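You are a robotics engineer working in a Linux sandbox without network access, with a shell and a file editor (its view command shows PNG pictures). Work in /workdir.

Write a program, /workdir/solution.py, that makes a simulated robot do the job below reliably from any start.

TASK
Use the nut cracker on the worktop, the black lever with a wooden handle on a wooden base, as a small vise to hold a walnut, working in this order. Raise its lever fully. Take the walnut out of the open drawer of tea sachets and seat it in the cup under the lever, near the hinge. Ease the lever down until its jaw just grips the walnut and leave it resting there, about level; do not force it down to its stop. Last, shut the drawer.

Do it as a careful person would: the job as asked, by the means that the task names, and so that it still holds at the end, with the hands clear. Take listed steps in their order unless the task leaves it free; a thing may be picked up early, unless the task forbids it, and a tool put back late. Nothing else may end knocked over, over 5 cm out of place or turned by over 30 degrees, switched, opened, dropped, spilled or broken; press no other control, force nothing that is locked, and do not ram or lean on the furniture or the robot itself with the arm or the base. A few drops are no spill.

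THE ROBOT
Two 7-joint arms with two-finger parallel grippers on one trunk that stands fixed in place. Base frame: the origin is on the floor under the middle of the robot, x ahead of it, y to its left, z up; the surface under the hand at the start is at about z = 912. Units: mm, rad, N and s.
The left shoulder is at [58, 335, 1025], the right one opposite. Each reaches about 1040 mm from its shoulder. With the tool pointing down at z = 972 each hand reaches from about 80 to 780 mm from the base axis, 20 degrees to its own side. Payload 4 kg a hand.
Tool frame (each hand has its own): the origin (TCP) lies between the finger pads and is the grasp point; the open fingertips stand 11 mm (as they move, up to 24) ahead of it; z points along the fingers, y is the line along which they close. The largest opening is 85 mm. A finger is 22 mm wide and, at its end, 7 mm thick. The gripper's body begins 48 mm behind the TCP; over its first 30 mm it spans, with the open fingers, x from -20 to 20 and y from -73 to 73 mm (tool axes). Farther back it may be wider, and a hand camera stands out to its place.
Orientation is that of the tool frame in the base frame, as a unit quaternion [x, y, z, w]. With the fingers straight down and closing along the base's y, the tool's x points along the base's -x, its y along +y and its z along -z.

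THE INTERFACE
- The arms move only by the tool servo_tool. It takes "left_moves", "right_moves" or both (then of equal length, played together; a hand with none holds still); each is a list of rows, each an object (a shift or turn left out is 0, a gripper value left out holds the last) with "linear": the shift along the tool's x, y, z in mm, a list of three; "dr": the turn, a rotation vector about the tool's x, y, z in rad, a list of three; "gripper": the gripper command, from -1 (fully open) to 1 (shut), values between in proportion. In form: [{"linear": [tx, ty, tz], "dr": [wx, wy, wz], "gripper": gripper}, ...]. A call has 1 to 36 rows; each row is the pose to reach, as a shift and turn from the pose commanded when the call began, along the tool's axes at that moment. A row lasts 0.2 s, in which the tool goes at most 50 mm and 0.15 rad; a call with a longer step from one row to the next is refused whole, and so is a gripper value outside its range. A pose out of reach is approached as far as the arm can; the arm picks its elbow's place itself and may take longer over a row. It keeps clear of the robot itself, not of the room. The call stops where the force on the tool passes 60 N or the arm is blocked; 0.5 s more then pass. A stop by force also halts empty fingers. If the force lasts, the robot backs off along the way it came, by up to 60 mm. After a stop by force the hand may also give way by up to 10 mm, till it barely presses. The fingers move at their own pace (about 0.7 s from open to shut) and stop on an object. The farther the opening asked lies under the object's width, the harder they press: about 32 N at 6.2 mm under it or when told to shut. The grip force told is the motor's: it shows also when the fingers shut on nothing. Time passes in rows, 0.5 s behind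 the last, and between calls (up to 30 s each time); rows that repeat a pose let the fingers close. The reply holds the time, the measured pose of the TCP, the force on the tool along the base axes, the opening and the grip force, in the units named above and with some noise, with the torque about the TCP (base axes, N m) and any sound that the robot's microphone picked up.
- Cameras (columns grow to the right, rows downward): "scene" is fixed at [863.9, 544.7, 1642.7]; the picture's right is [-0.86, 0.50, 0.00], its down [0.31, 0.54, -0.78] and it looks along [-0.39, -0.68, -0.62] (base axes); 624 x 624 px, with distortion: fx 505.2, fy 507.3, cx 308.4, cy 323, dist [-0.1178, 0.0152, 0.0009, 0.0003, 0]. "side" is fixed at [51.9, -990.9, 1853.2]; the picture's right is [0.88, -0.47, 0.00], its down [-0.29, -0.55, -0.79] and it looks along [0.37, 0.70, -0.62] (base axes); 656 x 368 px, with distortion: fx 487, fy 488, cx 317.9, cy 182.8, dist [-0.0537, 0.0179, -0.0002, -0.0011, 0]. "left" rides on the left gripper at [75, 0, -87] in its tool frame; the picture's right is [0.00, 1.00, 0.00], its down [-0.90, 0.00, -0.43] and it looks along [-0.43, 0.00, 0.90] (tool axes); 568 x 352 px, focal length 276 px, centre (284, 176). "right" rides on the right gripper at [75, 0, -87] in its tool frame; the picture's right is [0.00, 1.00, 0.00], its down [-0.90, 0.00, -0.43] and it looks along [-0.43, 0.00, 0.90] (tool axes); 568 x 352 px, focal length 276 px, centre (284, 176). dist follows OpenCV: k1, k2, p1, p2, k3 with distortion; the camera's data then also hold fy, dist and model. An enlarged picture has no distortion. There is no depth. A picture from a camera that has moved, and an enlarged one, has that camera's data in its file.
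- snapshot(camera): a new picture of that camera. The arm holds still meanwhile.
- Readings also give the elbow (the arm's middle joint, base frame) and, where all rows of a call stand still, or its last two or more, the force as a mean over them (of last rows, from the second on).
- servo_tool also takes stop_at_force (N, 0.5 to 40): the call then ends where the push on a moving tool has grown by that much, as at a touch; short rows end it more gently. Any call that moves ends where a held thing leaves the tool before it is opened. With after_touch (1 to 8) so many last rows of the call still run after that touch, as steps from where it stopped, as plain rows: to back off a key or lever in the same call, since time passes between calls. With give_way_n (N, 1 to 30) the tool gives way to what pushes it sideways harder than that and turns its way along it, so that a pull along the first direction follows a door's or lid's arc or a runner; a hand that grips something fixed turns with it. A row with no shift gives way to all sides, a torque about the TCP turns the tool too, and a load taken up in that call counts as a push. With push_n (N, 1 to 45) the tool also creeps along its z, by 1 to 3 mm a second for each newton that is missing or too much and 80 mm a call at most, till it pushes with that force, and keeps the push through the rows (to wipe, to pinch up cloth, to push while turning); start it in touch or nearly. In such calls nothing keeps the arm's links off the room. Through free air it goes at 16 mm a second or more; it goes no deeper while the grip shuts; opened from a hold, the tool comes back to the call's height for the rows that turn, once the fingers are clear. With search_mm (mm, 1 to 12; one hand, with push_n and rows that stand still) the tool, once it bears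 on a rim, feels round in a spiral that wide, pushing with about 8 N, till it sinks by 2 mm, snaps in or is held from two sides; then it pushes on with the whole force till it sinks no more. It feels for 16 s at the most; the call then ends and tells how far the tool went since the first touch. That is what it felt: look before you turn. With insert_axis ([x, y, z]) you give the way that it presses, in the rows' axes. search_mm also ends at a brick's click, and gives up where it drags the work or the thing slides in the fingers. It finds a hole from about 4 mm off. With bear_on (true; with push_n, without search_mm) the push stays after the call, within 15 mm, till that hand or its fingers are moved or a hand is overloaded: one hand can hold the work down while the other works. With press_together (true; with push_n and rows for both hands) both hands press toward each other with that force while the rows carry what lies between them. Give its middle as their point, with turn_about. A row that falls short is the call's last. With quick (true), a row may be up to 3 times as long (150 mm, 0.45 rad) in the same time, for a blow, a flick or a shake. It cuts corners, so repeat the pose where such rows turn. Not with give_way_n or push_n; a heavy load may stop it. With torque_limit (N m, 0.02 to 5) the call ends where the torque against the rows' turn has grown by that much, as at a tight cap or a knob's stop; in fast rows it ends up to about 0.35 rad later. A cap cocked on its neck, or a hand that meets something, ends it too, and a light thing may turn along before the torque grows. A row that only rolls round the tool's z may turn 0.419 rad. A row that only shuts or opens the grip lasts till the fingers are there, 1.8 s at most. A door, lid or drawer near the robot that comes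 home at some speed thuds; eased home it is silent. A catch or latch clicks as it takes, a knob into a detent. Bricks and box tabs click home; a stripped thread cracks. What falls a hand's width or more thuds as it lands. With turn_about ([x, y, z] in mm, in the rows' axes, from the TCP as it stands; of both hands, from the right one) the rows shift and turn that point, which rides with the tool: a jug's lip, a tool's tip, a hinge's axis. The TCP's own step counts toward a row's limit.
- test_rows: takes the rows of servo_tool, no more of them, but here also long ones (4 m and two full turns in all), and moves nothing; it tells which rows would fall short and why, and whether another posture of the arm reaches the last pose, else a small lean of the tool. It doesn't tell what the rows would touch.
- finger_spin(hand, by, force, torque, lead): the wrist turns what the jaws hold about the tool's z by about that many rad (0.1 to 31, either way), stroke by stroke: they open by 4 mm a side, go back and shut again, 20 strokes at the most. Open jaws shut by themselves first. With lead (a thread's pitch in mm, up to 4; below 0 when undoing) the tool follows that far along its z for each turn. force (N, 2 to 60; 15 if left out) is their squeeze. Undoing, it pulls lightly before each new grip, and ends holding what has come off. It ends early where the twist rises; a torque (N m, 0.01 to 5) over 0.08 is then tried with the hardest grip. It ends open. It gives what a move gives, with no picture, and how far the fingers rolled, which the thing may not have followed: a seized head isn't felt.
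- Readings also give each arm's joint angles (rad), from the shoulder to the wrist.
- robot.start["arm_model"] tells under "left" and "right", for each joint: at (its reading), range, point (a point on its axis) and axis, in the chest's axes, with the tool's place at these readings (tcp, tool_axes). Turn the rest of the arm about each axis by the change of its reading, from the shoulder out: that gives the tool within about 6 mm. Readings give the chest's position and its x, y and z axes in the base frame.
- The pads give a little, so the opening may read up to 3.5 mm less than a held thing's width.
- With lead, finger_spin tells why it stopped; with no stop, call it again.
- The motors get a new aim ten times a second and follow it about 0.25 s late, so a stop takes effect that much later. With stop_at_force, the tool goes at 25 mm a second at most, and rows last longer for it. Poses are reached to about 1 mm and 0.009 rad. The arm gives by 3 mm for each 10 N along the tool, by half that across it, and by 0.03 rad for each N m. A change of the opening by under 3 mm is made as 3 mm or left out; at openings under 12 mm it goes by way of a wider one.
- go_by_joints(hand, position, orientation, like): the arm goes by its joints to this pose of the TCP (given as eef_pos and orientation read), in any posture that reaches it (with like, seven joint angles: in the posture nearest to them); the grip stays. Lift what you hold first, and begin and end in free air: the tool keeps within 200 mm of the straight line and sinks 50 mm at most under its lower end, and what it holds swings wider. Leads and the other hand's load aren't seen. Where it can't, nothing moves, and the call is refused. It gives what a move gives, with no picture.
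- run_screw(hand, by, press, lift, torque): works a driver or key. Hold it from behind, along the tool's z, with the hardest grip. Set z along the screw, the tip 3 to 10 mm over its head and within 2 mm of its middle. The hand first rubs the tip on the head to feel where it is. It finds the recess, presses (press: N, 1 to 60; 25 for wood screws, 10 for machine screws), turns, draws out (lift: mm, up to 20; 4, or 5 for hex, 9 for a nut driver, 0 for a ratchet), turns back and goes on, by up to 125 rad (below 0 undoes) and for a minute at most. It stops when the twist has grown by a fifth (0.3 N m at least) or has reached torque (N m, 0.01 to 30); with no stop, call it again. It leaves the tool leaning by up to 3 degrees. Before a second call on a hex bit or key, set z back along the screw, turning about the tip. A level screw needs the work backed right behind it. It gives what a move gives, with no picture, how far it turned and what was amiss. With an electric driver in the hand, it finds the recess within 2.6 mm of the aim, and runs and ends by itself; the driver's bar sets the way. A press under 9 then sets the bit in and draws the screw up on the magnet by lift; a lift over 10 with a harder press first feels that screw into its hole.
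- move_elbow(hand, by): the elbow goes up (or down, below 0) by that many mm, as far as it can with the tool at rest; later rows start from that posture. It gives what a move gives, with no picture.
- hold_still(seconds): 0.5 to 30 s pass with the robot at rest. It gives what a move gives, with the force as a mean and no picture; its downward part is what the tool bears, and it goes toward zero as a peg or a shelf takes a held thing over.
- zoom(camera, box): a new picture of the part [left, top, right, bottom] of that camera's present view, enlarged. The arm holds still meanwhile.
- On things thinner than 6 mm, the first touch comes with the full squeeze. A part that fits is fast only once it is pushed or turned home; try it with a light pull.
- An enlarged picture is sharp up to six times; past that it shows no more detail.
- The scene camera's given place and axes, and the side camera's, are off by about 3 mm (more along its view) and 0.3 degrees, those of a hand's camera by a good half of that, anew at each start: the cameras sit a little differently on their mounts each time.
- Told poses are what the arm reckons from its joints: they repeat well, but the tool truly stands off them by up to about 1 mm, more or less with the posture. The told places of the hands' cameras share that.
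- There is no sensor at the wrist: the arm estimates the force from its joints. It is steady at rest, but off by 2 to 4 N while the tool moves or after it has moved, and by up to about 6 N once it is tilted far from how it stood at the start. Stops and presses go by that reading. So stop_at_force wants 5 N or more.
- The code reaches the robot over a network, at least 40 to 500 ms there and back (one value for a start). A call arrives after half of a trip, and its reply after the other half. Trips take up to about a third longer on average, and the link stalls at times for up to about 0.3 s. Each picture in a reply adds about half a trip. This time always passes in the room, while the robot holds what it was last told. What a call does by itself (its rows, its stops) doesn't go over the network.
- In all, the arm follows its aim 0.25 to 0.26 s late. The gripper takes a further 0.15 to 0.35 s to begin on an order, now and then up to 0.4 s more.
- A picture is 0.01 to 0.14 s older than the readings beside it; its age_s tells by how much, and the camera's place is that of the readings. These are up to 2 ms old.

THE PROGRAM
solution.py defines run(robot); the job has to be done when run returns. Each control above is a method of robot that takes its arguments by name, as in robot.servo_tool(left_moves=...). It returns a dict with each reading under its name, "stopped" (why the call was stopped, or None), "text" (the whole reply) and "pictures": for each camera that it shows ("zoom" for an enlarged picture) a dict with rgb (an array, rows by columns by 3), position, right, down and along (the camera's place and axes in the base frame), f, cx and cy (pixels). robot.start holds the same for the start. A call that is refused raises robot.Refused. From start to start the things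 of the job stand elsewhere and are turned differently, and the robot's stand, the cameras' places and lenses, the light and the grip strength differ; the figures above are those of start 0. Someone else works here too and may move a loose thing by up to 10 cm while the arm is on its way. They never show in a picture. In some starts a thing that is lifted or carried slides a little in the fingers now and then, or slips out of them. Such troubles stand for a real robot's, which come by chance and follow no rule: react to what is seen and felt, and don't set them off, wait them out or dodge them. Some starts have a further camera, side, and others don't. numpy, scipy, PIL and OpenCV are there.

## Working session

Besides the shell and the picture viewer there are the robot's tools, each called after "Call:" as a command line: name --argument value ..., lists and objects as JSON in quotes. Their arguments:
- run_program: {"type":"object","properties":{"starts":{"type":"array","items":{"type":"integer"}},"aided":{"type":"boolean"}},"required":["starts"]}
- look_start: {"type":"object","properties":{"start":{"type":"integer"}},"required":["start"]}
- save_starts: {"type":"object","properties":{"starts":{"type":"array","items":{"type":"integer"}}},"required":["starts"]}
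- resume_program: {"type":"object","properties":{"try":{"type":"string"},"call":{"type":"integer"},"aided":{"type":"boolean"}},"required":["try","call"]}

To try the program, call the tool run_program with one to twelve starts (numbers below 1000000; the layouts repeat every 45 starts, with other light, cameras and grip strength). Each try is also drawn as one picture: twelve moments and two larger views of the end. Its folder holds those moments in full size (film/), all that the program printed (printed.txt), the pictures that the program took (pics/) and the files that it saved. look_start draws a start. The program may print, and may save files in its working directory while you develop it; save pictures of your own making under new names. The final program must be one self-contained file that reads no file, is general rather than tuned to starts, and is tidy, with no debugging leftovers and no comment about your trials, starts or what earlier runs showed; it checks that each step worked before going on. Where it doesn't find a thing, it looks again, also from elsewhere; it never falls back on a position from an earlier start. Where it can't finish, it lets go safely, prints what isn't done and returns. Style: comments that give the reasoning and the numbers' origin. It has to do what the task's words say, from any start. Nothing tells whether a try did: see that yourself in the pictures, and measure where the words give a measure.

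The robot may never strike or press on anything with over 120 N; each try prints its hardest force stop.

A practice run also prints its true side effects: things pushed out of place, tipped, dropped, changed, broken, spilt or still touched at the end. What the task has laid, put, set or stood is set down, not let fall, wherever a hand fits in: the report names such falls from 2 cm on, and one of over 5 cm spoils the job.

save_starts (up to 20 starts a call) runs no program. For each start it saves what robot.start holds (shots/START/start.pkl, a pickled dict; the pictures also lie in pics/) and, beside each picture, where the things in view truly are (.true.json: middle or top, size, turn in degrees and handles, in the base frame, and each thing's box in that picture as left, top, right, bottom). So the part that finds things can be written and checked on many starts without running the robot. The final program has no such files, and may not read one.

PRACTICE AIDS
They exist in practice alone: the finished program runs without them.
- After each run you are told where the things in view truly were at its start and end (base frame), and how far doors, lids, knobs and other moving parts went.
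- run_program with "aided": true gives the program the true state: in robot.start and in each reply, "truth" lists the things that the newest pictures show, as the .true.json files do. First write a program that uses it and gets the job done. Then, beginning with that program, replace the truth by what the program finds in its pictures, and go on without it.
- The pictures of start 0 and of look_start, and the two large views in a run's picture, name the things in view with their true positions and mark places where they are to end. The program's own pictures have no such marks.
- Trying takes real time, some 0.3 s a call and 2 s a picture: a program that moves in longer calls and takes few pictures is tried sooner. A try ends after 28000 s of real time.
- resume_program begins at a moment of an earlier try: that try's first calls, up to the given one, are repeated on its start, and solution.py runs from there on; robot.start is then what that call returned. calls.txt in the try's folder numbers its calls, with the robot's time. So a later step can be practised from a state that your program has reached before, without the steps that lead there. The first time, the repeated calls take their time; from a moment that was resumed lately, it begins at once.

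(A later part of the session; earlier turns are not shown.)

```bash
cd /workdir; sed -n 700,1100p dev/core.py
```

```text
        self.swing(*self.above_cracker())
        arm.move(pinch(low, 70, 30), width=50)
        self.confirm_cracker()
        arm.move(pinch(low, 35), pinch(low), step=15)
        arm.grip(19)
        require(21 < arm.width < 28, "the fingers missed the handle")  # it is 25 mm thick
        arm.move(*[pinch(angle) for angle in np.linspace(low, Cracker.PART_WAY, 11)[1:]])
        self.cracker = self.cracker.with_joint(Cracker.PART_WAY)
        arm.grip(50)
        position, axes = pinch(Cracker.PART_WAY, 45)
        arm.move(*[(position + self.cracker.axes @ [-10, y, 0], axes) for y in (0, -100)])

    def guide_lever(self, goal):
        """Lead the lever to an angle with the fingers open on both sides of the handle, coming from its
        right. Only one finger touches, so small errors cannot drag the cracker along."""
        arm, cracker, gap = self.arm, self.cracker, 40
        play = np.sign(goal - cracker.joint) * (gap / 2 - cracker.HANDLE_RADIUS)

        def fork(angle, shift=0.0, back=0.0):
            lever = cracker.axes @ turn(Y, angle)
            # Low down, the hand dips toward the handle so that its body stays over the worktop.
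            axes = frame(lever @ turn(X, np.interp(angle, [cracker.PART_WAY, 80], [-20, 0])) @ Y, lever[:, 0])
            return self.on_arc(angle, 180) - shift * axes[:, 1] - (fingertip(gap) - 18 + back) * axes[:, 2], axes

        self.swing(*fork(cracker.joint, back=130))
        arm.move(fork(cracker.joint, back=70), width=gap)
        arm.move(fork(cracker.joint), step=20)
        # The last fifth goes slowly, since it may end on the lever's stop.
        angles = np.interp(np.arange(22), [0, 11, 21], [cracker.joint, goal + (cracker.joint - goal) / 5, goal])
        arm.move(*[fork(angle, play) for angle in angles], hold=2)
        self.cracker = cracker.with_joint(min(goal, Cracker.TRAVEL[1]))
        arm.move(fork(self.cracker.joint), fork(self.cracker.joint, back=70), step=25)

    def raise_lever(self):
        top = Cracker.TRAVEL[1]
        self.see_cracker()
        if self.cracker.joint < Cracker.PART_WAY - 5:
            self.lift_handle()
            self.see_cracker()
            require(self.cracker.joint > Cracker.PART_WAY - 5, "the lever did not come up")
        self.guide_lever(top + 1)  # a degree more makes up for the arm's give
        self.see_cracker()
        require(self.cracker.joint > top - 2.5, f"the lever stands at {self.cracker.joint:.0f} degrees")

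    def lower_lever(self):
        """Lead the lever most of the way down, then ease it onto the walnut with the shut fingertips."""
        arm = self.arm
        self.see_cracker()
        if self.cracker.joint > Cracker.PART_WAY + 5:
            self.guide_lever(Cracker.PART_WAY)
            self.see_cracker()
            require(self.cracker.joint < Cracker.PART_WAY + 5, "the lever did not come down")
        axes, radius = leaning(self.cracker.rear, 42), 230
        corner = axes @ [-11, 0, fingertip(0)]  # the fingertips' lowest edge

        def press(angle, above=0.0):
            return self.on_arc(angle, radius, Cracker.HANDLE_RADIUS + above) - corner, axes

        def angle_reached():
            x, _, z = self.cracker.local(arm.pose[0] + corner) - Cracker.HINGE
            return np.degrees(np.arctan2(z, -x) - Cracker.HANDLE_RADIUS / radius)

        angle = self.cracker.joint
        self.swing(press(angle, 25)[0] - 130 * self.cracker.left, axes)
        arm.move(press(angle, 25), width=0)
        self.confirm_cracker()
        # At 10 degrees the jaw is still 8 mm over a walnut that it meets when level.
        arm.move(*[press(between) for between in np.linspace(angle + 1, min(angle + 1, 10), 8)], hold=2)
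        # From there it goes 1 mm a row till it meets 6 N. The force reading wanders by up to 4 N, so only
        # a stop that comes twice at the same angle is the walnut.
        stops = [np.inf, angle_reached() + 1]
        while abs(stops[-1] - stops[-2]) > 0.4:
            require(len(stops) < 9, "the touch on the walnut is not clear")
            path = [press(between) for between in np.arange(angle_reached(), Cracker.TRAVEL[0], -0.27)]
            stopped = arm.servo(path, stop_at_force=6)
            require(stopped and angle_reached() > Cracker.TRAVEL[0] + 1.2, "the jaw met no walnut")
            stops.append(angle_reached())
            arm.move(press(stops[-1], 5), hold=2)
        self.cracker = self.cracker.with_joint(stops[-1])
        position = press(stops[-1], 40)[0]
        arm.move((position, axes), (position + self.cracker.axes @ [0, -100, 40], axes))
        self.see_cracker()
        require(abs(self.cracker.joint) < 5, f"the lever rests at {self.cracker.joint:.0f} degrees")

    # The walnut

    def resting_places(self, around, radius):
        """Where the walnut's middle can lie near a point: in the drawer, or on the worktop and the cracker."""
        places = around * [1, 1, 0] + grid(radius, 3) + (WORKTOP + NUT) * Z
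        x, y, _ = self.drawer.local(places).T
        if around[2] < WORKTOP:
            return places[(x > 60 - self.drawer.joint) & (x < 60) & (np.abs(y) < 102)] + Drawer.SACHETS * Z
        on_cracker = self.cracker.local(places)
        on_base = (np.abs(on_cracker - Cracker.MIDDLE)[:, :2] < [147, 50]).all(1)
        places[on_base, 2] += Cracker.BASE_TOP
        places[length((on_cracker - Cracker.SEAT)[:, :2]) < 25, 2] = WORKTOP + Cracker.SEAT[2]
        return places[x > 0]

    def see_walnut(self, around, radius, least):
        """Look for the walnut round a point; least is how sure the sighting has to be."""
        nut, sureness = spot_walnut(self.arm.look(around, radius + 2 * NUT), self.resting_places(around, radius))
        if sureness > least:
            self.nut = nut
        return sureness > least

    def lookouts(self):
        """Spots to search for the walnut, each with a pose that looks onto it; the likeliest first."""
        drawer, cracker = self.drawer, self.cracker
        inside = drawer.point([-78, 0, Drawer.SACHETS + NUT])
        up = drawer.axes @ [0.25, 1, 0]
        spots = [(inside, viewpoint(inside, drawer.axes @ [0.05, 0.03, -1], 335, up)),
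                 (inside + 40 * drawer.rear, viewpoint(inside + 40 * drawer.rear, drawer.axes @ [0.45, 0.3, -1], 335, up))]
        if self.nut is None:
            return spots
        # It has been dropped.
        way = np.arange(0, drawer.local(cracker.origin)[1] - 180, -180)
        for spot in [self.nut] * int(drawer.local(self.nut)[0] > 0) + [drawer.point([x, y, 0]) for x in (100, 280) for y in way]:
            spot = np.r_[spot[:2], WORKTOP + NUT]
            # The camera stays within 600 mm of the shoulder, and 200 mm in front of the raised lever's hinge.
            away = (spot - SHOULDER) * [1, 1, 0]
            sight = max(60, length(away) - 600) * unit(away) - 310 * Z
            sight += max(0, cracker.local(spot - sight)[0] + 200) * cracker.rear
            spots.append((spot, viewpoint(spot, sight, length(sight), sight * [1, 1, 0])))
        return sorted(spots, key=lambda entry: length((entry[0] - self.nut)[:2]))

    def find_walnut(self):
        # A doubtful sighting is taken only when no lookout has given a clear one.
        for least, (spot, pose) in itertools.product((0.7, 0.45), self.lookouts()):
            if spot[2] < WORKTOP:
                self.see_drawer(pose, self.drawer.joint + np.array([-20, 20]))
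            else:
                self.travel(*pose)
                self.arm.grip(OPEN)
                self.cracker = locate(self.arm.look(), self.cracker) or self.cracker
            if self.see_walnut(spot, 115, least):
                return
        raise Setback("the walnut is not to be seen")

    def grasp(self, axes, back=0.0, up=0.0):
        """The walnut's middle goes about 6 mm inside the pads' end and lower edge. The leaning fingers then
        reach 8 mm under it, so that it just meets the cup's floor before they meet the rim."""
        if length(self.nut - self.cracker.point(Cracker.SEAT)) < 25:
            up += 3  # in the cup, the fingers have to shut over the rim
        return self.nut + up * Z - axes @ [-5.5, 0, fingertip(2 * NUT) - 6 + back], axes

    def plan_grasp(self, opening):
        """The lean of the hand that keeps it farthest from the drawer, the worktop and the cracker."""
        hand = skin(finger_solids(opening) + HAND_BODY)
        obstacles = [ConvexHull(thing.point(solid)) for thing in (self.drawer, self.cracker) for solid, _ in thing.solids()]
        # What the walnut lies on is left out: grasp() keeps the same distance from it at any lean.
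        obstacles = [np.unique(hull.equations.round(6), axis=0) for hull in obstacles if hull.max_bound[2] > self.nut[2] - 8]
        options = []
        for heading in bearing(self.nut - SHOULDER) + np.arange(-70, 31, 5):
            for tilt in range(20, 61, 5):
                position, axes = self.grasp(leaning(turn(Z, heading) @ X, tilt))
                if REACH[0] < length(shoulder_to_wrist(position, axes)) < REACH[1]:
                    points = np.c_[position + hand @ axes.T, np.ones(len(hand))]
                    room = min((points @ faces.T).max(1).min() for faces in obstacles)
                    # 15 mm of room is plenty. Beyond that, a pose like the one at the cup is preferred.
                    merit = min(room, 15) - 0.15 * abs(tilt - 47) - 0.01 * abs(heading - self.cracker.state[2])
                    options.append((merit, room, axes))
        require(options, "the walnut is out of reach")
        _, room, axes = max(options, key=lambda option: option[0])
        require(room > -2, "there is no room for the hand at the walnut")
        return axes

    def pick_walnut(self):
        arm, opening = self.arm, 50  # 9 mm to spare on each side
        axes = self.plan_grasp(opening)
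        sightings = [self.nut]
        for back, up in ((90, 40), (45, 8)):
            arm.move(self.grasp(axes, back, up), width=opening, step=25)
            # The fingers hide part of its outline here, and there is little to mistake for it within 15 mm.
            if self.see_walnut(self.nut, 15, 0.25):
                sightings.append(self.nut)
        require(len(sightings) > 1, "the walnut is no longer there")
        self.nut = np.median(sightings, 0)
        arm.servo([self.grasp(axes)], step=10, stop_at_force=10)
        require(length(arm.pose[0] - self.grasp(axes)[0]) < 6, "the hand met something on its way to the walnut")
        arm.grip(22)  # 6 mm under its least width gives the full squeeze
        require(26 < arm.width < 43, "the fingers missed the walnut")
        position, axes = arm.pose
        self.in_hand = (self.nut - position) @ axes * [1, 0, 1]  # the jaws have centred it

    def carry(self, *stations, **options):
        """Take the walnut through pairs of a place for its middle and tool axes. Tells whether it was stopped."""
        stopped = self.arm.servo([(place - axes @ self.in_hand, axes) for place, axes in stations], **options)
        if stopped:
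            self.arm.grip(22)
        position, axes = self.arm.pose
        self.nut = position + axes @ self.in_hand
        if self.arm.width < 26:
            self.in_hand = None
            raise Setback("the walnut slipped out of the fingers")
        return stopped

    def check_hold(self):
        """See whether the walnut has slid along the pads. The camera sees its slide across the line of sight,
        which is about level; the rest is felt when it is set down."""
        position, axes = self.arm.pose
        across = unit(np.cross(self.in_hand - CAMERA, Y))
        places = position + (self.in_hand + np.arange(-12, 12.1)[:, None] * across) @ axes.T
        nut, sureness = spot_walnut(self.arm.look(self.nut, 3 * NUT), places)
        if sureness > 0.5:
            self.in_hand = (nut - position) @ axes * [1, 0, 1]

    def bring_walnut(self):
        """Carry it low, and only over the drawer and the worktop: it cannot fall far or to the floor."""
        drawer, axes = self.drawer, self.arm.pose[1]
        # At a tilt of 45 degrees or more the camera clears the raised lever.
        tilt = max(45, np.degrees(np.arccos(-axes[2, 2])))
        final = leaning(self.cracker.rear, tilt)
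        twist = Rotation.from_matrix(final @ axes.T).as_rotvec()
        begun = Rotation.from_rotvec(0.25 * twist).as_matrix() @ axes
        height = 45  # the fingers then pass 13 mm over the cracker's base
        stations = [(self.nut + 20 * Z - 15 * axes[:, 2], axes)]
        if self.nut[2] < WORKTOP:
            # Up in front of the worktop's edge, then across that edge within the drawer's width.
            x, y = min(drawer.local(self.nut)[0], -68), np.clip(drawer.local(self.nut)[1], -40, 40)
            stations += [(drawer.point([x, y, -52]), axes), (drawer.point([x, y, height]), axes),
                         (drawer.point([120, -30, height]), begun)]
        else:
            stations += [(np.r_[stations[0][0][:2], max(stations[0][0][2], WORKTOP + height)], axes)]
        require(not self.carry(*stations, step=20), self.arm.reading["stopped"])
        # The lever is approached from its front.
        x, y, _ = self.cracker.local(self.nut)
        before_cup = Cracker.SEAT + [-80, 0, 30]
        stations = [(self.cracker.point([min(x, before_cup[0]), np.clip(y, -110, 110), max(height + 10, self.nut[2] - WORKTOP)]), final)]
        require(not self.carry(*stations, step=25), self.arm.reading["stopped"])
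        self.check_hold()
        require(not self.carry((self.cracker.point(before_cup), final), step=25), self.arm.reading["stopped"])

    def set_in_cup(self):
        arm = self.arm
        seen = locate(arm.look(), self.cracker)
        require(seen, "the cup is not where it was")
        self.cracker = seen
        seat, axes = seen.point(Cracker.SEAT), leaning(seen.rear, np.degrees(np.arccos(-arm.pose[1][2, 2])))
        require(not self.carry((seat + [0, 0, 30] - 50 * seen.rear, axes), (seat + 22 * Z, axes), step=15), arm.reading["stopped"])
        # Down at 1 mm a row until the walnut, or a fingertip on the cup's rim, touches.
        self.carry((seat + 14 * Z, axes), step=4)
        self.carry((seat - 2 * Z, axes), step=1, stop_at_force=5)
        require(self.nut[2] < seat[2] + 15, "the walnut met something over the cup")
        # Let go at once, it could tip over with a swing and roll on into a corner. So the fingers part in
        # their smallest steps, and steady it while it settles.
        self.in_hand = None
        for width in arm.width + 3.3 * np.arange(1, 5):
            arm.grip(width)
        position = arm.pose[0]
        arm.move((position + 6 * Z - 5 * seen.rear, axes), (position + 25 * Z - 60 * axes[:, 2], axes), step=15)
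        self.confirm_cracker()
        require(self.see_walnut(self.cracker.point(Cracker.SEAT), 24, 0.6), "the walnut is not in the cup")

    def seated(self):
        return length(self.nut - self.cracker.point(Cracker.SEAT)) < 11

    def seat_walnut(self):
        self.find_walnut()
        if not self.seated():
            self.pick_walnut()
            self.bring_walnut()
            self.set_in_cup()
            require(self.seated(), "the walnut lies beside the cup's middle")
        position, axes = self.arm.pose
        self.arm.move((position + self.cracker.axes @ [-60, -130, 60], axes), width=60)

    # The drawer

    def shut_drawer(self):
        """Push its front with the shut fingertips. It draws itself in over the last 20 mm."""
        arm = self.arm

        def in_front():
            return viewpoint(self.drawer.point([-93, 0, -122]), self.drawer.axes @ [0.45, 0.3, -1], 340, self.drawer.axes @ [0.7, 1, 0])

        def push(out, up=0.0):
            # The hand leans further as it goes, so that its body keeps clear of the worktop's edge.
            axes = leaning(self.drawer.axes @ unit([1, 0.6, 0]), np.interp(out, [30, 240], [50, 35]), camera_behind=True)
            # The spot lies right of the handle, and the fingertips' corner leads their middle by 7.5 mm.
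            return self.drawer.point([Drawer.FACE - 7.5 - out, -92, up - 117]) - fingertip(0) * axes[:, 2], axes

        everywhere = range(0, Drawer.TRAVEL[1], 20)
        self.see_drawer(in_front(), everywhere)
        out = self.drawer.joint
        self.swing(*push(max(out + 45, 120), up=130))  # 45 mm clears the handle on the way down
        arm.move(push(max(out + 45, 120)), width=0)
        arm.move(push(out + 15))
        if out > 40:
            arm.move(push(out - 10), step=5, hold=2)
            arm.move(push(30), step=14, hold=2)
        # It is home when the push is stopped where the shut front stands; a stiff one gets a firmer push.
        for force in (12, 25, 40):
            stopped = arm.servo([push(8)], step=3, stop_at_force=force) or arm.servo([push(-15)], step=1, stop_at_force=force)
            out = (push(0)[0] - arm.pose[0]) @ self.drawer.rear
            if stopped and out < 8:
                break
        self.drawer = self.drawer.with_joint(max(out, 0))
        position, axes = arm.pose
        arm.move((position + self.drawer.axes @ [-80, 0, 20], axes), (position + self.drawer.axes @ [-160, 0, 180], axes))
        require(stopped and out < 8, "the drawer does not go home")
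        self.see_drawer(in_front(), everywhere)
        require(self.drawer.joint < 20, "the drawer has come open again")

    def let_go(self):
        """Set down the walnut if it is held, open the fingers and back off to a safe height."""
        arm = self.arm
        position, axes = arm.pose
        if self.in_hand is not None:
            arm.servo([(np.r_[position[:2], WORKTOP + Drawer.SACHETS + NUT], axes)], step=3, stop_at_force=6)
            position = arm.pose[0]
            self.nut, self.in_hand = position + axes @ self.in_hand, None
        if arm.width > 15:  # shut fingers hold nothing, and may lack the room to open
            arm.grip(max(arm.width, 50))
        back = position - 90 * axes[:, 2]
        arm.servo([(back, axes), (np.r_[back[:2], max(back[2], WORKTOP + 150)], axes)], step=20)


def run(robot):
    job = Job(robot)
    steps = [("find the nut cracker and the drawer", job.survey), ("raise the lever", job.raise_lever),
             ("seat the walnut in the cup", job.seat_walnut), ("ease the lever onto the walnut", job.lower_lever),
             ("shut the drawer", job.shut_drawer)]
    for done, (name, step) in enumerate(steps):
        for _ in range(TRIES):
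            try:
                step()
                break
            except (Setback, robot.Refused) as setback:
                print(f"Could not {name} at this attempt: {setback}.")
                job.let_go()
        else:
            print("Not done: " + "; ".join(name for name, _ in steps[done:]) + ".")
            return
    print(f"Done: the lever rests on the walnut at {job.cracker.joint:.1f} degrees, and the drawer is shut.")
```

```bash
cd /workdir; cat dev/harness.py; cat dev/sim.py; cat dev/tw2.py; cat dev/ed.py; cat dev/sm.py; cat dev/pv.py; ls runs
```

```text
# ======== development harness ========
import json, sys, builtins, traceback
_U=np.array([1,-1,0])/2**.5; _V=np.array([1,1,0])/2**.5
def _K(p): p=np.array(p,float); return np.array([p@_U,p@_V,p[2]])
def _f(v,n=0): return ' '.join(f'{x:.{n}f}' for x in v)
_LOG=open('out.txt','w'); _T={}; _PICS=[]
def _log(*a): builtins.print(*a,file=_LOG); _LOG.flush()
def print(*a): builtins.print(*a); _log('>>>',*a)
def _who():
    st=[f.name for f in traceback.extract_stack() if hasattr(Job,f.name)]
    return '.'.join(st[-2:])
class _Spy:
    def __init__(s,r): s.r=r; s.start=r.start; s.Refused=r.Refused; s.last=r.start; s.note(r.start)
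    def note(s,r):
        for t in r.get('truth',[]): _T[t['name']]=t
    def __getattr__(s,name):
        def call(**k):
            try: r=getattr(s.r,name)(**k)
            except s.r.Refused as e: _log('REFUSED',name,e); raise
            s.note(r)
            if name in('snapshot','zoom'):
                pic=list(r['pictures'].values())[0]; cam=k['camera']
                _PICS.append(dict(tag=_who(),cam=cam,position=np.array(pic['position']).tolist(),f=pic['f'],truth=dict(_T),seen=[t['name'] for t in r.get('truth',[])],pose=[x.tolist() for x in hand_pose(s.last,cam)] if cam in('left','right') else None,width=s.last.get(cam+'_width'),mount=_ARM[0].mount_error.tolist()))
                json.dump(_PICS,open('log.json','w'))
                _log(f'  pic{len(_PICS)-1} {name} {_who()}')
            else:
                s.last=r; h=k.get('hand','right')
                extra=[l for l in r['text'].split('\n') if not l.startswith(('t:','left_','right_','chest','right joints','left joints','hardest','stops so','stopped in'))]
                _log(f"{name[:2]} {_who()} t{r['t']:.0f} p[{_f(_K(r[h+'_eef_pos']))}] F[{_f(_K(r[h+'_wrist_force']))}] w{r[h+'_width']} q[{_f(r[h+'_joint angles'],1)}]",(r['stopped'] or '')[:90],extra or '')
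            return r
        return call
_locate,_spot,_run,_init,_plan=locate,spot_walnut,run,Arm.__init__,Job.plan_grasp
_ARM=[]
def _arm(self,robot): _init(self,robot); _ARM.append(self)
Arm.__init__=_arm
def locate(view,guess,joints=None):
    t=_locate(view,guess,joints)
    if t is None: _log('    locate NONE',guess.NAME); return t
    s=f'    {t.NAME} {_f(_K(t.origin)[:2])} h{t.state[2]:.1f} j{t.joint:.1f} sup{fit(view,t,(.01,)*4,(1.2,))[1].mean():.2f}'
    L=_T.get('nut cracker lever'); d=_T.get('toaster drawer')
    if isinstance(t,Cracker) and L: s+=f" err {_f(_K(t.origin-L['pivot'])[:2],1)} h{t.state[2]-bearing(L['axis'])+90:.1f} j{t.joint-L['now']:.1f} (true {L['now']})"
    if isinstance(t,Drawer) and d: s+=f" err {_f(_K(t.origin-d['centre']-(d['now']-207)*_U)[:2],1)} j{t.joint-d['now']:.1f}"
    _log(s); return t
def spot_walnut(view,places):
    n,sc=_spot(view,places)
    if n is not None: _log(f'    nut {_f(_K(n))} sure{sc:.2f}',f"err {_f(_K(n-_T['walnut']['centre']),1)}" if 'walnut' in _T else '')
    return n,sc
def run(robot): _run(_Spy(robot))
"""kinematic dry run of core.py with true positions; prints least clearances"""
import sys,traceback; sys.path.insert(0,'dev')
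import numpy as np, core as C
from core import *
from lib import start,truth,K
from off import tcr,tdr
from kin import fk,ik
from multiprocessing import Pool
LIM=np.array(start(0)['arm_model']['right']['range'])
def prism(pts,z0,z1): return np.array([[x,y,z] for x,y in pts for z in(z0,z1)],float)
FIX={'cupboard':box(298,620,-445,700,331,1100),'toaster':prism([(301,-84),(357,-168),(590,-30),(520,60)],0,185),
 'micro':prism([(299,40),(60,402),(400,620),(620,250)],0,262),'tall':box(-900,-388,60,700,-900,1200),'tap':box(350,600,-1100,-1010,0,330),'wall':box(590,700,-1500,700,0,1200)}
def hull(p): return np.unique(ConvexHull(p).equations.round(6),axis=0)
def dist(P,H): return (P@H[:,:3].T+H[:,3]).max(1)
SK={}
def hand(w):
    w=round(w/5)*5
    if w not in SK:
        s=skin(finger_solids(w)+HAND_BODY); SK[w]=s[(np.arange(len(s))%3==0)|(s[:,2]>-30)]
    return SK[w]
def who(): return '.'.join([f.name for f in traceback.extract_stack() if hasattr(Job,f.name) and f.name not in('__init__','swing')][-2:])
class Fake:
    class Refused(Exception): pass
    def __init__(s,i,dc=(0,0,0),nut=None):
        s.start=dict(start(i)); T=truth(i); s.dr=tdr(T); s.cr=tcr(T); s.nut=np.array(T['walnut']['centre'])
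        s.cr=Cracker(*(s.cr.origin+s.dr.axes@[dc[0],dc[1],0])[:2],s.cr.state[2]+dc[2],-6)
        s.q=np.array(s.start['right_joint angles']); s.w=85; s.res={}; s.fix={n:hull(s.dr.point(p)) for n,p in FIX.items()}; s.notes=[]; s.n=0; s.drop=nut; s.log=[]
        s.start['pictures']={}
    def reading(s,stopped=None):
        p,R=fk('right',s.q); s.n+=1; s.log.append((who(),K(p).round().tolist(),s.q.round(1).tolist()))
        return {'right_eef_pos':p,'right_orientation':Rotation.from_matrix(R).as_quat(),'right_width':s.w,'right_joint angles':s.q.copy(),'stopped':stopped}
    def check(s,q,kind):
        p,R,P,A=fk('right',q,True); w=who(); H=p+hand(s.w)@R.T
        L=np.concatenate([np.linspace(P[1],P[3],8),np.linspace(P[3],P[5],8)])
        obs=dict(s.fix); cr=s.cr.with_joint(s.job.cracker.joint if s.job.cracker else -6)
        if kind=='go' or any(k in w for k in('let_go','shut_drawer')) or w=='seat_walnut':
            for k,(sol,_) in enumerate(cr.solids()):
                if k in(0,4,5): obs['cracker%d'%k]=hull(cr.point(sol))
        if kind=='go':
            for k,(sol,_) in enumerate(s.dr.with_joint(s.job.drawer.joint).solids()):
                if k in(0,1,2,5): obs['drawer%d'%k]=hull(s.dr.point(sol))
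        for n,h in obs.items():
            d=min(dist(H,h).min(),dist(L,h).min()-50); n=n.rstrip('0123456789')
            if d<s.res.get((n,w,kind),1e9): s.res[n,w,kind]=d
        m=min((q-LIM[:,0]).min(),(LIM[:,1]-q).min())
        if m<0.03 and s.n>3: s.notes.append(f'limit {w} {np.argmin(np.minimum(q-LIM[:,0],LIM[:,1]-q))}{"-+"[int((q-LIM[:,0]).min()>0.03)]}')
    def go_by_joints(s,hand,position,orientation,like):
        if hand=='left': return s.reading()
        q,e=ik('right',np.array(position),Rotation.from_quat(orientation).as_matrix(),like,it=25,pull=0)
        if e>2: s.notes.append(f'go short {who()} {e:.0f}')
        if np.abs(q-s.q)[:6].max()>1.2 or abs(q-s.q)[6]>3.3: s.notes.append(f'big step {who()} {(q-s.q).round(1)}')
        for t in np.linspace(0,1,int(np.abs(q-s.q).max()/0.12)+2)[1:]: s.check(s.q+t*(q-s.q),'go')
        a,b,m=fk('right',s.q)[0],fk('right',q)[0],fk('right',(q+s.q)/2)[0]; k=('bow',who(),'go'); s.res[k]=min(s.res.get(k,99),60-length(m-(a+b)/2))
        s.q=q; return s.reading()
    def servo_tool(s,right_moves,stop_at_force=None):
        p,R=fk('right',s.q); w=who(); j=s.job; last=p
        for r in right_moves:
            if 'gripper' in r:
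                g=(1-r['gripper'])/2*85; s.w=25 if g<20 and 'lift_handle' in w else 32 if 20<g<23 else g
            t=p+R@r['linear']; O=R@Rotation.from_rotvec(r['dr']).as_matrix()
            if stop_at_force and 'lower_lever' in w and (t+O@[-11,0,24])[2]<WORKTOP+63+12.6-2: return s.reading('touch')
            if stop_at_force and 'shut_drawer' in w and s.dr.local(t+O[:,2]*24)[0]>13.5: return s.reading('touch')
            s.q,e=ik('right',t,O,s.q,it=5,pull=0)
            if e>3: s.notes.append(f'short {w} {e:.0f}')
            if length(t-last)>12 or r is right_moves[-1]: s.check(s.q,'se'); last=t
        if j.in_hand is not None:
            p,R=fk('right',s.q); s.nut=p+R@j.in_hand
            if s.drop is not None and s.nut[2]>WORKTOP: s.nut=s.dr.point([*s.drop,NUT]); s.drop=None; s.w=20
        return s.reading()
def dry(arg):
    R=Fake(*arg); init=Job.__init__
    class J(Job):
        def __init__(s,r): init(s,r); R.job=s
        def find(s,guess,views=()): return R.cr.with_joint(guess.joint) if isinstance(guess,Cracker) else R.dr
        def check_hold(s): pass
        def see_walnut(s,around,radius,least):
            if np.abs(around-R.nut)[:2].max()<radius and (around[2]<WORKTOP)==(R.nut[2]<WORKTOP): s.nut=R.nut.copy(); return True
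    C.Job=J; Arm.look=Arm.calibrate=lambda s,*a:None
    C.locate=lambda v,g,j=None: R.cr.with_joint(g.joint) if isinstance(g,Cracker) else g
    C.print=lambda t: R.notes.append(t[:70]) if not t.startswith('Done') else None
    C.run(R); C.Job=Job
    return arg,R.res,sorted(set(R.notes)),R.n,R.log
def report(args,thr=40):
    out=Pool().map(dry,args); W={}
    for a,res,notes,n,log in out:
        for k,d in res.items(): W.setdefault(k,[]).append((d,a))
        notes=list({n.rstrip('0123456789 ') if 'short' in n else n:n for n in notes if 'slipp' not in n}.values())
        if notes: print(a,notes[:5])
    for k,v in sorted(W.items()):
        v.sort(key=lambda x:x[0])
        if v[0][0]<thr: print(k,sum(d<0 for d,_ in v),' '.join(f"{d:.0f}@{a[0] if len(a)==1 else a}" for d,a in v[:4]))
    print('calls',np.mean([o[3] for o in out])); return out
if __name__=='__main__':
    report([(i,) for i in range(45)])
import sys; sys.path.insert(0,'dev')
from pv import *
import pickle,os
def cases():
    out=[]
    for d in sorted(glob.glob('runs/01[1-9]*')+glob.glob('runs/0[2-9]*')):
        if not os.path.exists(d+'/log.json'): continue
        P=pics(d[5:])
        for i,p in enumerate(P):
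            if ('see_walnut' in p['tag'] or 'check_hold' in p['tag']) and 'walnut' in p['truth']:
                p['id']=f"{d[5:8]}_{d.split('start')[1]}:{i}"; p['kind']=p['tag'].replace('see_walnut','').replace('bring_walnut','').strip('.'); out.append(p)
    return out
class J(Job):
    def __init__(s,T): s.cracker=tcr(T) if 'nut cracker lever' in T else None; s.drawer=tdr(T)
def places(p,rng):
    T=p['truth']; j=J(T); n=np.array(T['walnut']['centre'])
    if p['kind']=='find_walnut': return j.resting_places(j.drawer.point([-78,0,-145]) if n[2]<900 else n+[*rng.uniform(-40,40,2),0],115)
    if p['kind']=='pick_walnut': return j.resting_places(n+rng.uniform(-2,2,3),15)
    if p['kind']=='set_in_cup': return j.resting_places(j.cracker.point(Cracker.SEAT),24)
    pos,ax=map(np.array,p['pose']); ih=np.array([-5.5,0,17]); across=unit(np.cross(ih-CAMERA,Y))
    return pos+(ih+np.arange(-12,12.1)[:,None]*across)@ax.T
if __name__=='__main__':
    CS=cases(); rng=np.random.default_rng(0)
    for kind in('find_walnut','pick_walnut','check_hold','set_in_cup'):
        R=[]
        for p in CS:
            if p['kind']!=kind: continue
            v=mkview(p); n=np.array(p['truth']['walnut']['centre']); pl=places(p,rng)
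            if kind!='check_hold' and length((pl-n)[:,:2]).min()>6: continue
            f,s=spot_walnut(v,pl); far=pl[length(np.cross(pl-n,unit(n-v.eye)))>22]
            s2=spot_walnut(v,far)[1] if len(far) else 0
            c,_=spokes(v,n[None],NUT+np.array([-11.5,-7.5,-4.5]),24); c=c.reshape(-1,3)
            R.append((s,s2,length((f-n)[:2]),p['id'],np.nanpercentile(c,[10,50,90],axis=0).T.round(2).tolist()))
        print(kind,len(R),'sure pct',np.percentile([r[0] for r in R],[0,10,50]).round(2),'false',np.percentile([r[1] for r in R],[50,90,100]).round(2),'err',np.percentile([r[2] for r in R],[50,90,100]).round(1))
        for r in sorted(R,key=lambda r:r[0]-r[1])[:int(sys.argv[1])]: print('   %.2f %.2f %.1f'%r[:3],r[3],[[round(x,2) for x in y] for y in r[4]])
class Ed:
    def __init__(s,f='/workdir/dev/core.py'): s.f=f; s.s=open(f).read()
    def __call__(s,a,b):
        assert s.s.count(a)==1,(s.s.count(a),a); s.s=s.s.replace(a,b); open(s.f,'w').write(s.s)
    def between(s,a,z,b):
        assert s.s.count(a)==1,(s.s.count(a),a); i=s.s.index(a); j=s.s.index(z,i+1); s.s=s.s[:i]+b+s.s[j:]; open(s.f,'w').write(s.s)
import sys,re,glob
for d in sorted(sum([glob.glob('runs/'+a+'*') for a in sys.argv[1:]],[])):
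    try: L=open(d+'/out.txt').read().split('\n')
    except FileNotFoundError: continue
    print('==',d[5:],end=' '); who=''; sup=[];sure=[]; notes=[]; cup=None
    for l in L:
        if l.startswith('  pic'): who=l.split()[0]+' '+l.split()[-1].split('.')[-1]+'<'+l.split()[-1].split('.')[0]
        elif l.startswith('    '):
            m=re.search(r'err (\S+) (\S+)',l); e=max(abs(float(m[1])),abs(float(m[2]))) if m else 0
            s=re.search(r'sup(\S+)',l); u=re.search(r'sure(\S+)',l); j=re.search(r'err.* j(\S+)',l)
            if s: sup.append(float(s[1]))
            if u: sure.append(float(u[1]))
            bad='NONE' in l or (e>4.5 and 'drawer' not in l) or e>9 or (s and float(s[1])<0.77) or (u and float(u[1])<0.76) or (j and abs(float(j[1]))>(1.2 if 'cracker' in l else 12))
            if bad: notes.append(who+':'+l[3:])
        elif l.startswith(('>>>','REF')) and 'Done' not in l: notes.append(l[:150])
        elif l[:2] in('se','go'):
            if ('stopped' in l or 'block' in l) and 'as much as' not in l or ("['" in l and 'shut_drawer' not in l) : notes.append(re.sub(r' q\[.*?\]','',l)[:230])
    print('minsup %.2f minsure %.2f'%(min(sup or [0]),min(sure or [0])),[l[4:9]+l[41:47] for l in L if 'Done' in l or 'Not done' in l])
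    for n in notes: print('     ',n)
import sys; sys.path.insert(0,'dev')
from off import *
import glob,json
from lib import loadpic
def pics(run):
    d='runs/'+run; L=json.load(open(d+'/log.json'))
    fs=[f for f in sorted(glob.glob(d+'/pics/*.png')) if not f.split('/')[-1].startswith('000')]
    out=[]
    for f,l in zip(fs,L):
        p=loadpic(f); p.update(l); p['position']=np.array(p['position']); p['mount']=np.array(p['mount']); out.append(p)
    return out
if __name__=='__main__':
    ims=[];lab=[]
    for a in sys.argv[1:]:
        run,idx=a.split(':'); P=pics(run)
        for i in eval('['+idx+']'):
            p=P[i]; T=p['truth']
            ims.append(overlay(p,[],pts=[(T['walnut']['centre'],(0,255,0))] if 'walnut' in T else [])); lab.append(f"{run[-3:]} {i} {p['tag']}")
            if 'walnut' in T and 'nut cracker lever' in T: print(run,i,'nut in cracker frame',tcr(T).local(np.array(T['walnut']['centre'])).round(1),{k:v for k,v in T['walnut'].items() if k in('size','turn','tilt')})
    mosaic(ims,2 if len(ims)<=6 else 3,'dev/o.png',lab)
004_start0
005_start0
006_start0
007_start17
008_start50
008_start55
008_start65
008_start69
008_start73
008_start86
009_start86
010_start90
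010_start91
011_start100
011_start101
011_start102
011_start103
011_start92
011_start93
011_start94
011_start95
011_start96
011_start97
011_start98
011_start99
012_start102
012_start103
012_start93
012_start95
012_start96
012_start98
013_start104
013_start105
013_start106
013_start107
013_start108
013_start109
013_start111
013_start112
013_start113
013_start114
013_start115
013_start116
014_start107
014_start112
014_start117
014_start118
014_start119
014_start120
014_start121
014_start122
014_start123
014_start124
014_start125
014_start126
```

```bash
cd /workdir; grep -n "" runs/014_start121/out.txt | sed -n 1,60p | cut -c1-210; echo; grep -h "lower_lever" -A1 runs/014_start122/out.txt | cut -c1-200; ls runs/014_start121; cat runs/013_start104/printed.txt
```

```text
1:go survey t6 p[78 438 1336] F[1 1 -0] w85.1 q[0.1 0.0 -0.2 0.9 0.0 2.0 3.0]  
2:go swing.swing t17 p[437 155 1212] F[2 -2 1] w85.1 q[0.8 0.1 0.2 1.3 0.4 1.7 0.5]  
3:go swing.swing t24 p[502 252 1141] F[2 0 0] w85.1 q[0.8 0.3 0.0 1.5 0.8 1.3 -1.6]  
4:se survey t25 p[502 252 1141] F[2 0 0] w85.1 q[0.8 0.3 0.0 1.5 0.8 1.3 -1.6]  
5:  pic0 snapshot survey
6:    nut cracker 718 256 h-44.7 j-6.0 sup0.87
7:go swing.swing t29 p[532 219 1133] F[1 1 0] w85.1 q[0.6 0.4 0.2 1.2 0.3 1.6 -1.0]  
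8:go swing.swing t31 p[562 186 1124] F[1 -1 1] w85.1 q[0.2 0.4 0.1 1.1 -0.1 1.7 -0.6]  
9:go swing.swing t33 p[590 153 1115] F[1 -1 1] w85.1 q[-0.1 0.4 0.2 1.3 -0.5 1.6 -0.3]  
10:go swing.swing t35 p[622 120 1106] F[-1 1 -0] w85.1 q[-0.4 0.3 0.3 1.7 -0.9 1.4 0.2]  
11:go swing.swing t38 p[653 88 1097] F[-1 2 1] w85.1 q[-0.7 0.1 0.1 2.1 -1.4 1.0 0.7]  
12:se raise_lever.see_cracker t39 p[653 88 1097] F[-1 1 1] w85.1 q[-0.7 0.1 0.1 2.1 -1.4 1.0 0.7]  
13:  pic1 snapshot raise_lever.see_cracker
14:    nut cracker 721 256 h-44.6 j-6.3 sup0.90
15:go swing.swing t43 p[624 121 1106] F[1 1 2] w85.1 q[-0.3 0.3 0.3 1.7 -0.9 1.4 0.2]  
16:go swing.swing t45 p[586 155 1115] F[0 -1 -0] w85.1 q[-0.2 0.4 0.1 1.3 -0.5 1.6 -0.3]  
17:go swing.swing t47 p[565 188 1123] F[1 -1 1] w85.1 q[0.2 0.5 0.1 1.0 -0.1 1.7 -0.7]  
18:go swing.swing t49 p[536 221 1133] F[1 -1 1] w85.1 q[0.6 0.4 0.2 1.1 0.3 1.6 -1.0]  
19:go swing.swing t52 p[507 254 1142] F[2 -1 -0] w85.1 q[0.8 0.3 0.0 1.4 0.8 1.4 -1.7]  
20:se raise_lever.lift_handle t54 p[425 254 1022] F[2 0 1] w50.5 q[1.1 0.6 0.0 1.7 1.0 1.4 -2.3]  
21:  pic2 snapshot lift_handle.confirm_cracker
22:    nut cracker 706 256 h-44.7 j-6.3 sup0.74
23:se raise_lever.lift_handle t57 p[470 254 957] F[2 -1 2] w50.5 q[1.0 0.7 0.1 1.8 1.1 1.2 -2.4]  
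24:se raise_lever.lift_handle t59 p[470 254 957] F[1 -0 2] w24.1 q[1.0 0.7 0.1 1.8 1.1 1.2 -2.4]  
25:se raise_lever.lift_handle t62 p[490 254 1076] F[-2 -1 -0] w24.1 q[0.6 0.4 -0.1 1.5 0.6 1.3 -1.6]  
26:se raise_lever.lift_handle t64 p[491 255 1076] F[1 1 -0] w50.5 q[0.6 0.4 -0.1 1.5 0.6 1.3 -1.6]  
27:se raise_lever.lift_handle t65 p[459 154 1113] F[-0 2 -0] w50.5 q[0.6 0.1 -0.1 1.7 0.6 1.3 -1.6]  
28:go swing.swing t69 p[504 138 1114] F[0 -1 -1] w50.5 q[0.3 0.2 0.1 1.4 0.0 1.5 -0.9]  
29:go swing.swing t71 p[549 121 1114] F[-0 -0 2] w50.5 q[0.1 0.3 0.4 1.4 -0.4 1.6 -0.3]  
30:go swing.swing t73 p[595 104 1115] F[-0 0 2] w50.5 q[-0.4 0.2 0.2 1.7 -0.8 1.4 0.1]  
31:go swing.swing t76 p[640 88 1116] F[-2 2 1] w50.5 q[-0.7 0.1 0.1 2.1 -1.4 1.0 0.6]  
32:se raise_lever.see_cracker t78 p[640 88 1116] F[-2 2 1] w85.1 q[-0.7 0.1 0.1 2.1 -1.4 1.0 0.6]  
33:  pic3 snapshot raise_lever.see_cracker
34:    nut cracker 721 256 h-44.6 j-6.2 sup0.89
35:go swing.swing t80 p[656 88 1097] F[-2 1 1] w85.1 q[-0.7 0.1 0.1 2.1 -1.4 1.0 0.7]  
36:se raise_lever.see_cracker t81 p[656 88 1097] F[-2 1 1] w85.1 q[-0.7 0.1 0.1 2.1 -1.4 1.0 0.7]  
37:  pic4 snapshot raise_lever.see_cracker
38:    nut cracker 721 256 h-44.6 j-6.3 sup0.90
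39:>>> Could not raise the lever at this attempt: the lever did not come up.
40:se let_go t84 p[656 88 1097] F[-2 1 1] w85.1 q[-0.7 0.1 0.1 2.1 -1.4 1.0 0.7]  
41:se let_go t86 p[631 12 1139] F[1 1 -0] w85.1 q[-0.8 0.0 0.2 2.1 -1.2 1.3 0.6]  
42:go swing.swing t88 p[655 88 1097] F[1 1 2] w85.1 q[-0.6 0.1 0.1 2.1 -1.4 1.0 0.7]  
43:se raise_lever.see_cracker t89 p[655 88 1097] F[1 1 2] w85.1 q[-0.6 0.1 0.1 2.1 -1.4 1.0 0.7]  
44:  pic5 snapshot raise_lever.see_cracker
45:    nut cracker 721 256 h-44.6 j-6.2 sup0.90
46:go swing.swing t93 p[625 121 1106] F[-0 1 1] w85.1 q[-0.3 0.3 0.4 1.7 -0.9 1.4 0.2]  
47:go swing.swing t95 p[585 155 1115] F[-1 0 0] w85.1 q[-0.2 0.4 0.1 1.3 -0.5 1.6 -0.3]  
48:go swing.swing t97 p[566 188 1124] F[1 0 0] w85.1 q[0.2 0.5 0.1 1.0 -0.1 1.8 -0.7]  
49:go swing.swing t99 p[537 221 1133] F[2 -0 1] w85.1 q[0.6 0.4 0.2 1.1 0.3 1.6 -1.0]  
50:go swing.swing t102 p[507 255 1141] F[1 -0 1] w85.1 q[0.8 0.3 0.0 1.4 0.8 1.4 -1.7]  
51:se raise_lever.lift_handle t104 p[425 254 1023] F[1 -0 1] w50.5 q[1.1 0.6 0.0 1.7 1.0 1.4 -2.3]  
52:  pic6 snapshot lift_handle.confirm_cracker
53:    nut cracker 715 256 h-44.6 j-6.2 sup0.77
54:se raise_lever.lift_handle t107 p[479 255 958] F[1 -0 0] w50.5 q[1.0 0.6 0.1 1.8 1.1 1.2 -2.4]  
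55:se raise_lever.lift_handle t109 p[479 255 958] F[1 0 0] w24.1 q[1.0 0.6 0.1 1.8 1.1 1.2 -2.4]  
56:se raise_lever.lift_handle t112 p[500 255 1075] F[-0 -1 -1] w24.1 q[0.6 0.4 -0.1 1.5 0.6 1.3 -1.6]  
57:se raise_lever.lift_handle t114 p[501 255 1075] F[1 -0 0] w50.5 q[0.6 0.4 -0.1 1.5 0.6 1.3 -1.6]  
58:se raise_lever.lift_handle t116 p[469 154 1114] F[3 0 -1] w50.5 q[0.6 0.1 -0.1 1.7 0.6 1.3 -1.6]  
59:go swing.swing t119 p[514 138 1114] F[0 -1 1] w50.5 q[0.3 0.2 0.1 1.4 0.0 1.5 -0.9]  
60:go swing.swing t121 p[559 121 1114] F[-0 1 0] w50.5 q[-0.0 0.3 0.3 1.4 -0.4 1.6 -0.4]  

se lower_lever.see_cracker t171 p[656 128 1162] F[-1 -1 -0] w85.2 q[-0.5 0.0 0.1 2.0 -1.3 1.0 0.4]  
  pic13 snapshot lower_lever.see_cracker
    nut cracker 722 298 h-44.7 j80.0 sup0.82
--
se lower_lever.guide_lever t178 p[692 224 1152] F[0 -1 -0] w39.5 q[-0.6 0.5 -0.0 1.9 -1.7 1.4 -0.5]  
se lower_lever.guide_lever t180 p[690 293 1153] F[-0 -4 -0] w39.5 q[-0.4 0.6 -0.1 1.8 -1.8 1.3 -0.6]  
se lower_lever.guide_lever t185 p[555 290 1039] F[-0 -1 1] w39.5 q[-0.3 0.5 -0.0 2.1 -1.7 1.1 0.5]  
se lower_lever.guide_lever t187 p[567 227 1070] F[0 -3 -1] w39.5 q[-0.4 0.4 0.0 2.1 -1.5 1.2 0.4]  
go swing.swing t188 p[657 130 1116] F[-1 -0 -0] w39.5 q[-0.6 0.1 0.0 2.1 -1.4 0.9 0.6]  
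se lower_lever.see_cracker t190 p[656 130 1116] F[-1 -0 -1] w85.2 q[-0.6 0.1 0.0 2.1 -1.4 0.9 0.6]  
  pic14 snapshot lower_lever.see_cracker
    nut cracker 722 297 h-44.9 j4.0 sup0.86
--
se lower_lever t205 p[488 297 1053] F[-2 0 -1] w0.0 q[0.8 0.5 0.0 1.5 0.8 1.3 -1.8]  
  pic15 snapshot lower_lever.confirm_cracker
    nut cracker 722 296 h-44.9 j4.0 sup0.85
se lower_lever t209 p[486 296 1034] F[-1 -1 -2] w0.0 q[0.8 0.5 0.0 1.5 0.8 1.2 -1.9]  
se lower_lever t212 p[484 295 1021] F[-1 0 2] w0.0 q[0.8 0.5 0.0 1.5 0.8 1.2 -1.9] stopped in row 16 (right hand): the force on the tool changed by as much as was asked; the 
se lower_lever t214 p[485 296 1026] F[-2 -0 -3] w0.0 q[0.8 0.5 0.0 1.5 0.8 1.2 -1.9]  
se lower_lever t217 p[484 296 1016] F[-1 1 1] w0.0 q[0.8 0.5 0.0 1.5 0.8 1.2 -1.9] stopped in row 13 (right hand): the force on the tool changed by as much as was asked; the 
se lower_lever t218 p[484 295 1021] F[-2 0 -2] w0.0 q[0.8 0.5 0.0 1.5 0.8 1.2 -1.9]  
se lower_lever t220 p[485 296 1016] F[-1 -2 2] w0.0 q[0.8 0.5 0.0 1.5 0.8 1.2 -1.9] stopped in row 7 (right hand): the force on the tool changed by as much as was asked; the  
se lower_lever t222 p[484 296 1022] F[-3 -1 -1] w0.0 q[0.8 0.5 0.0 1.5 0.8 1.2 -1.9]  
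se lower_lever t224 p[485 195 1096] F[-2 1 -2] w0.0 q[0.8 0.2 0.0 1.7 0.8 1.3 -1.8]  
go swing.swing t227 p[519 182 1097] F[-1 0 -1] w0.0 q[0.6 0.3 0.2 1.4 0.2 1.5 -1.1]  
--
se lower_lever.see_cracker t237 p[656 128 1098] F[-0 -2 0] w85.2 q[-0.6 0.1 0.0 2.1 -1.5 0.9 0.7]  
  pic16 snapshot lower_lever.see_cracker
    nut cracker 722 297 h-44.7 j1.7 sup0.85
calls.txt
film
film.png
log.json
out.txt
pics
printed.txt
solution.py
Could not seat the walnut in the cup at this attempt: the walnut lies beside the cup's middle.
Done: the lever rests on the walnut at -4.1 degrees, and the drawer is shut.
```

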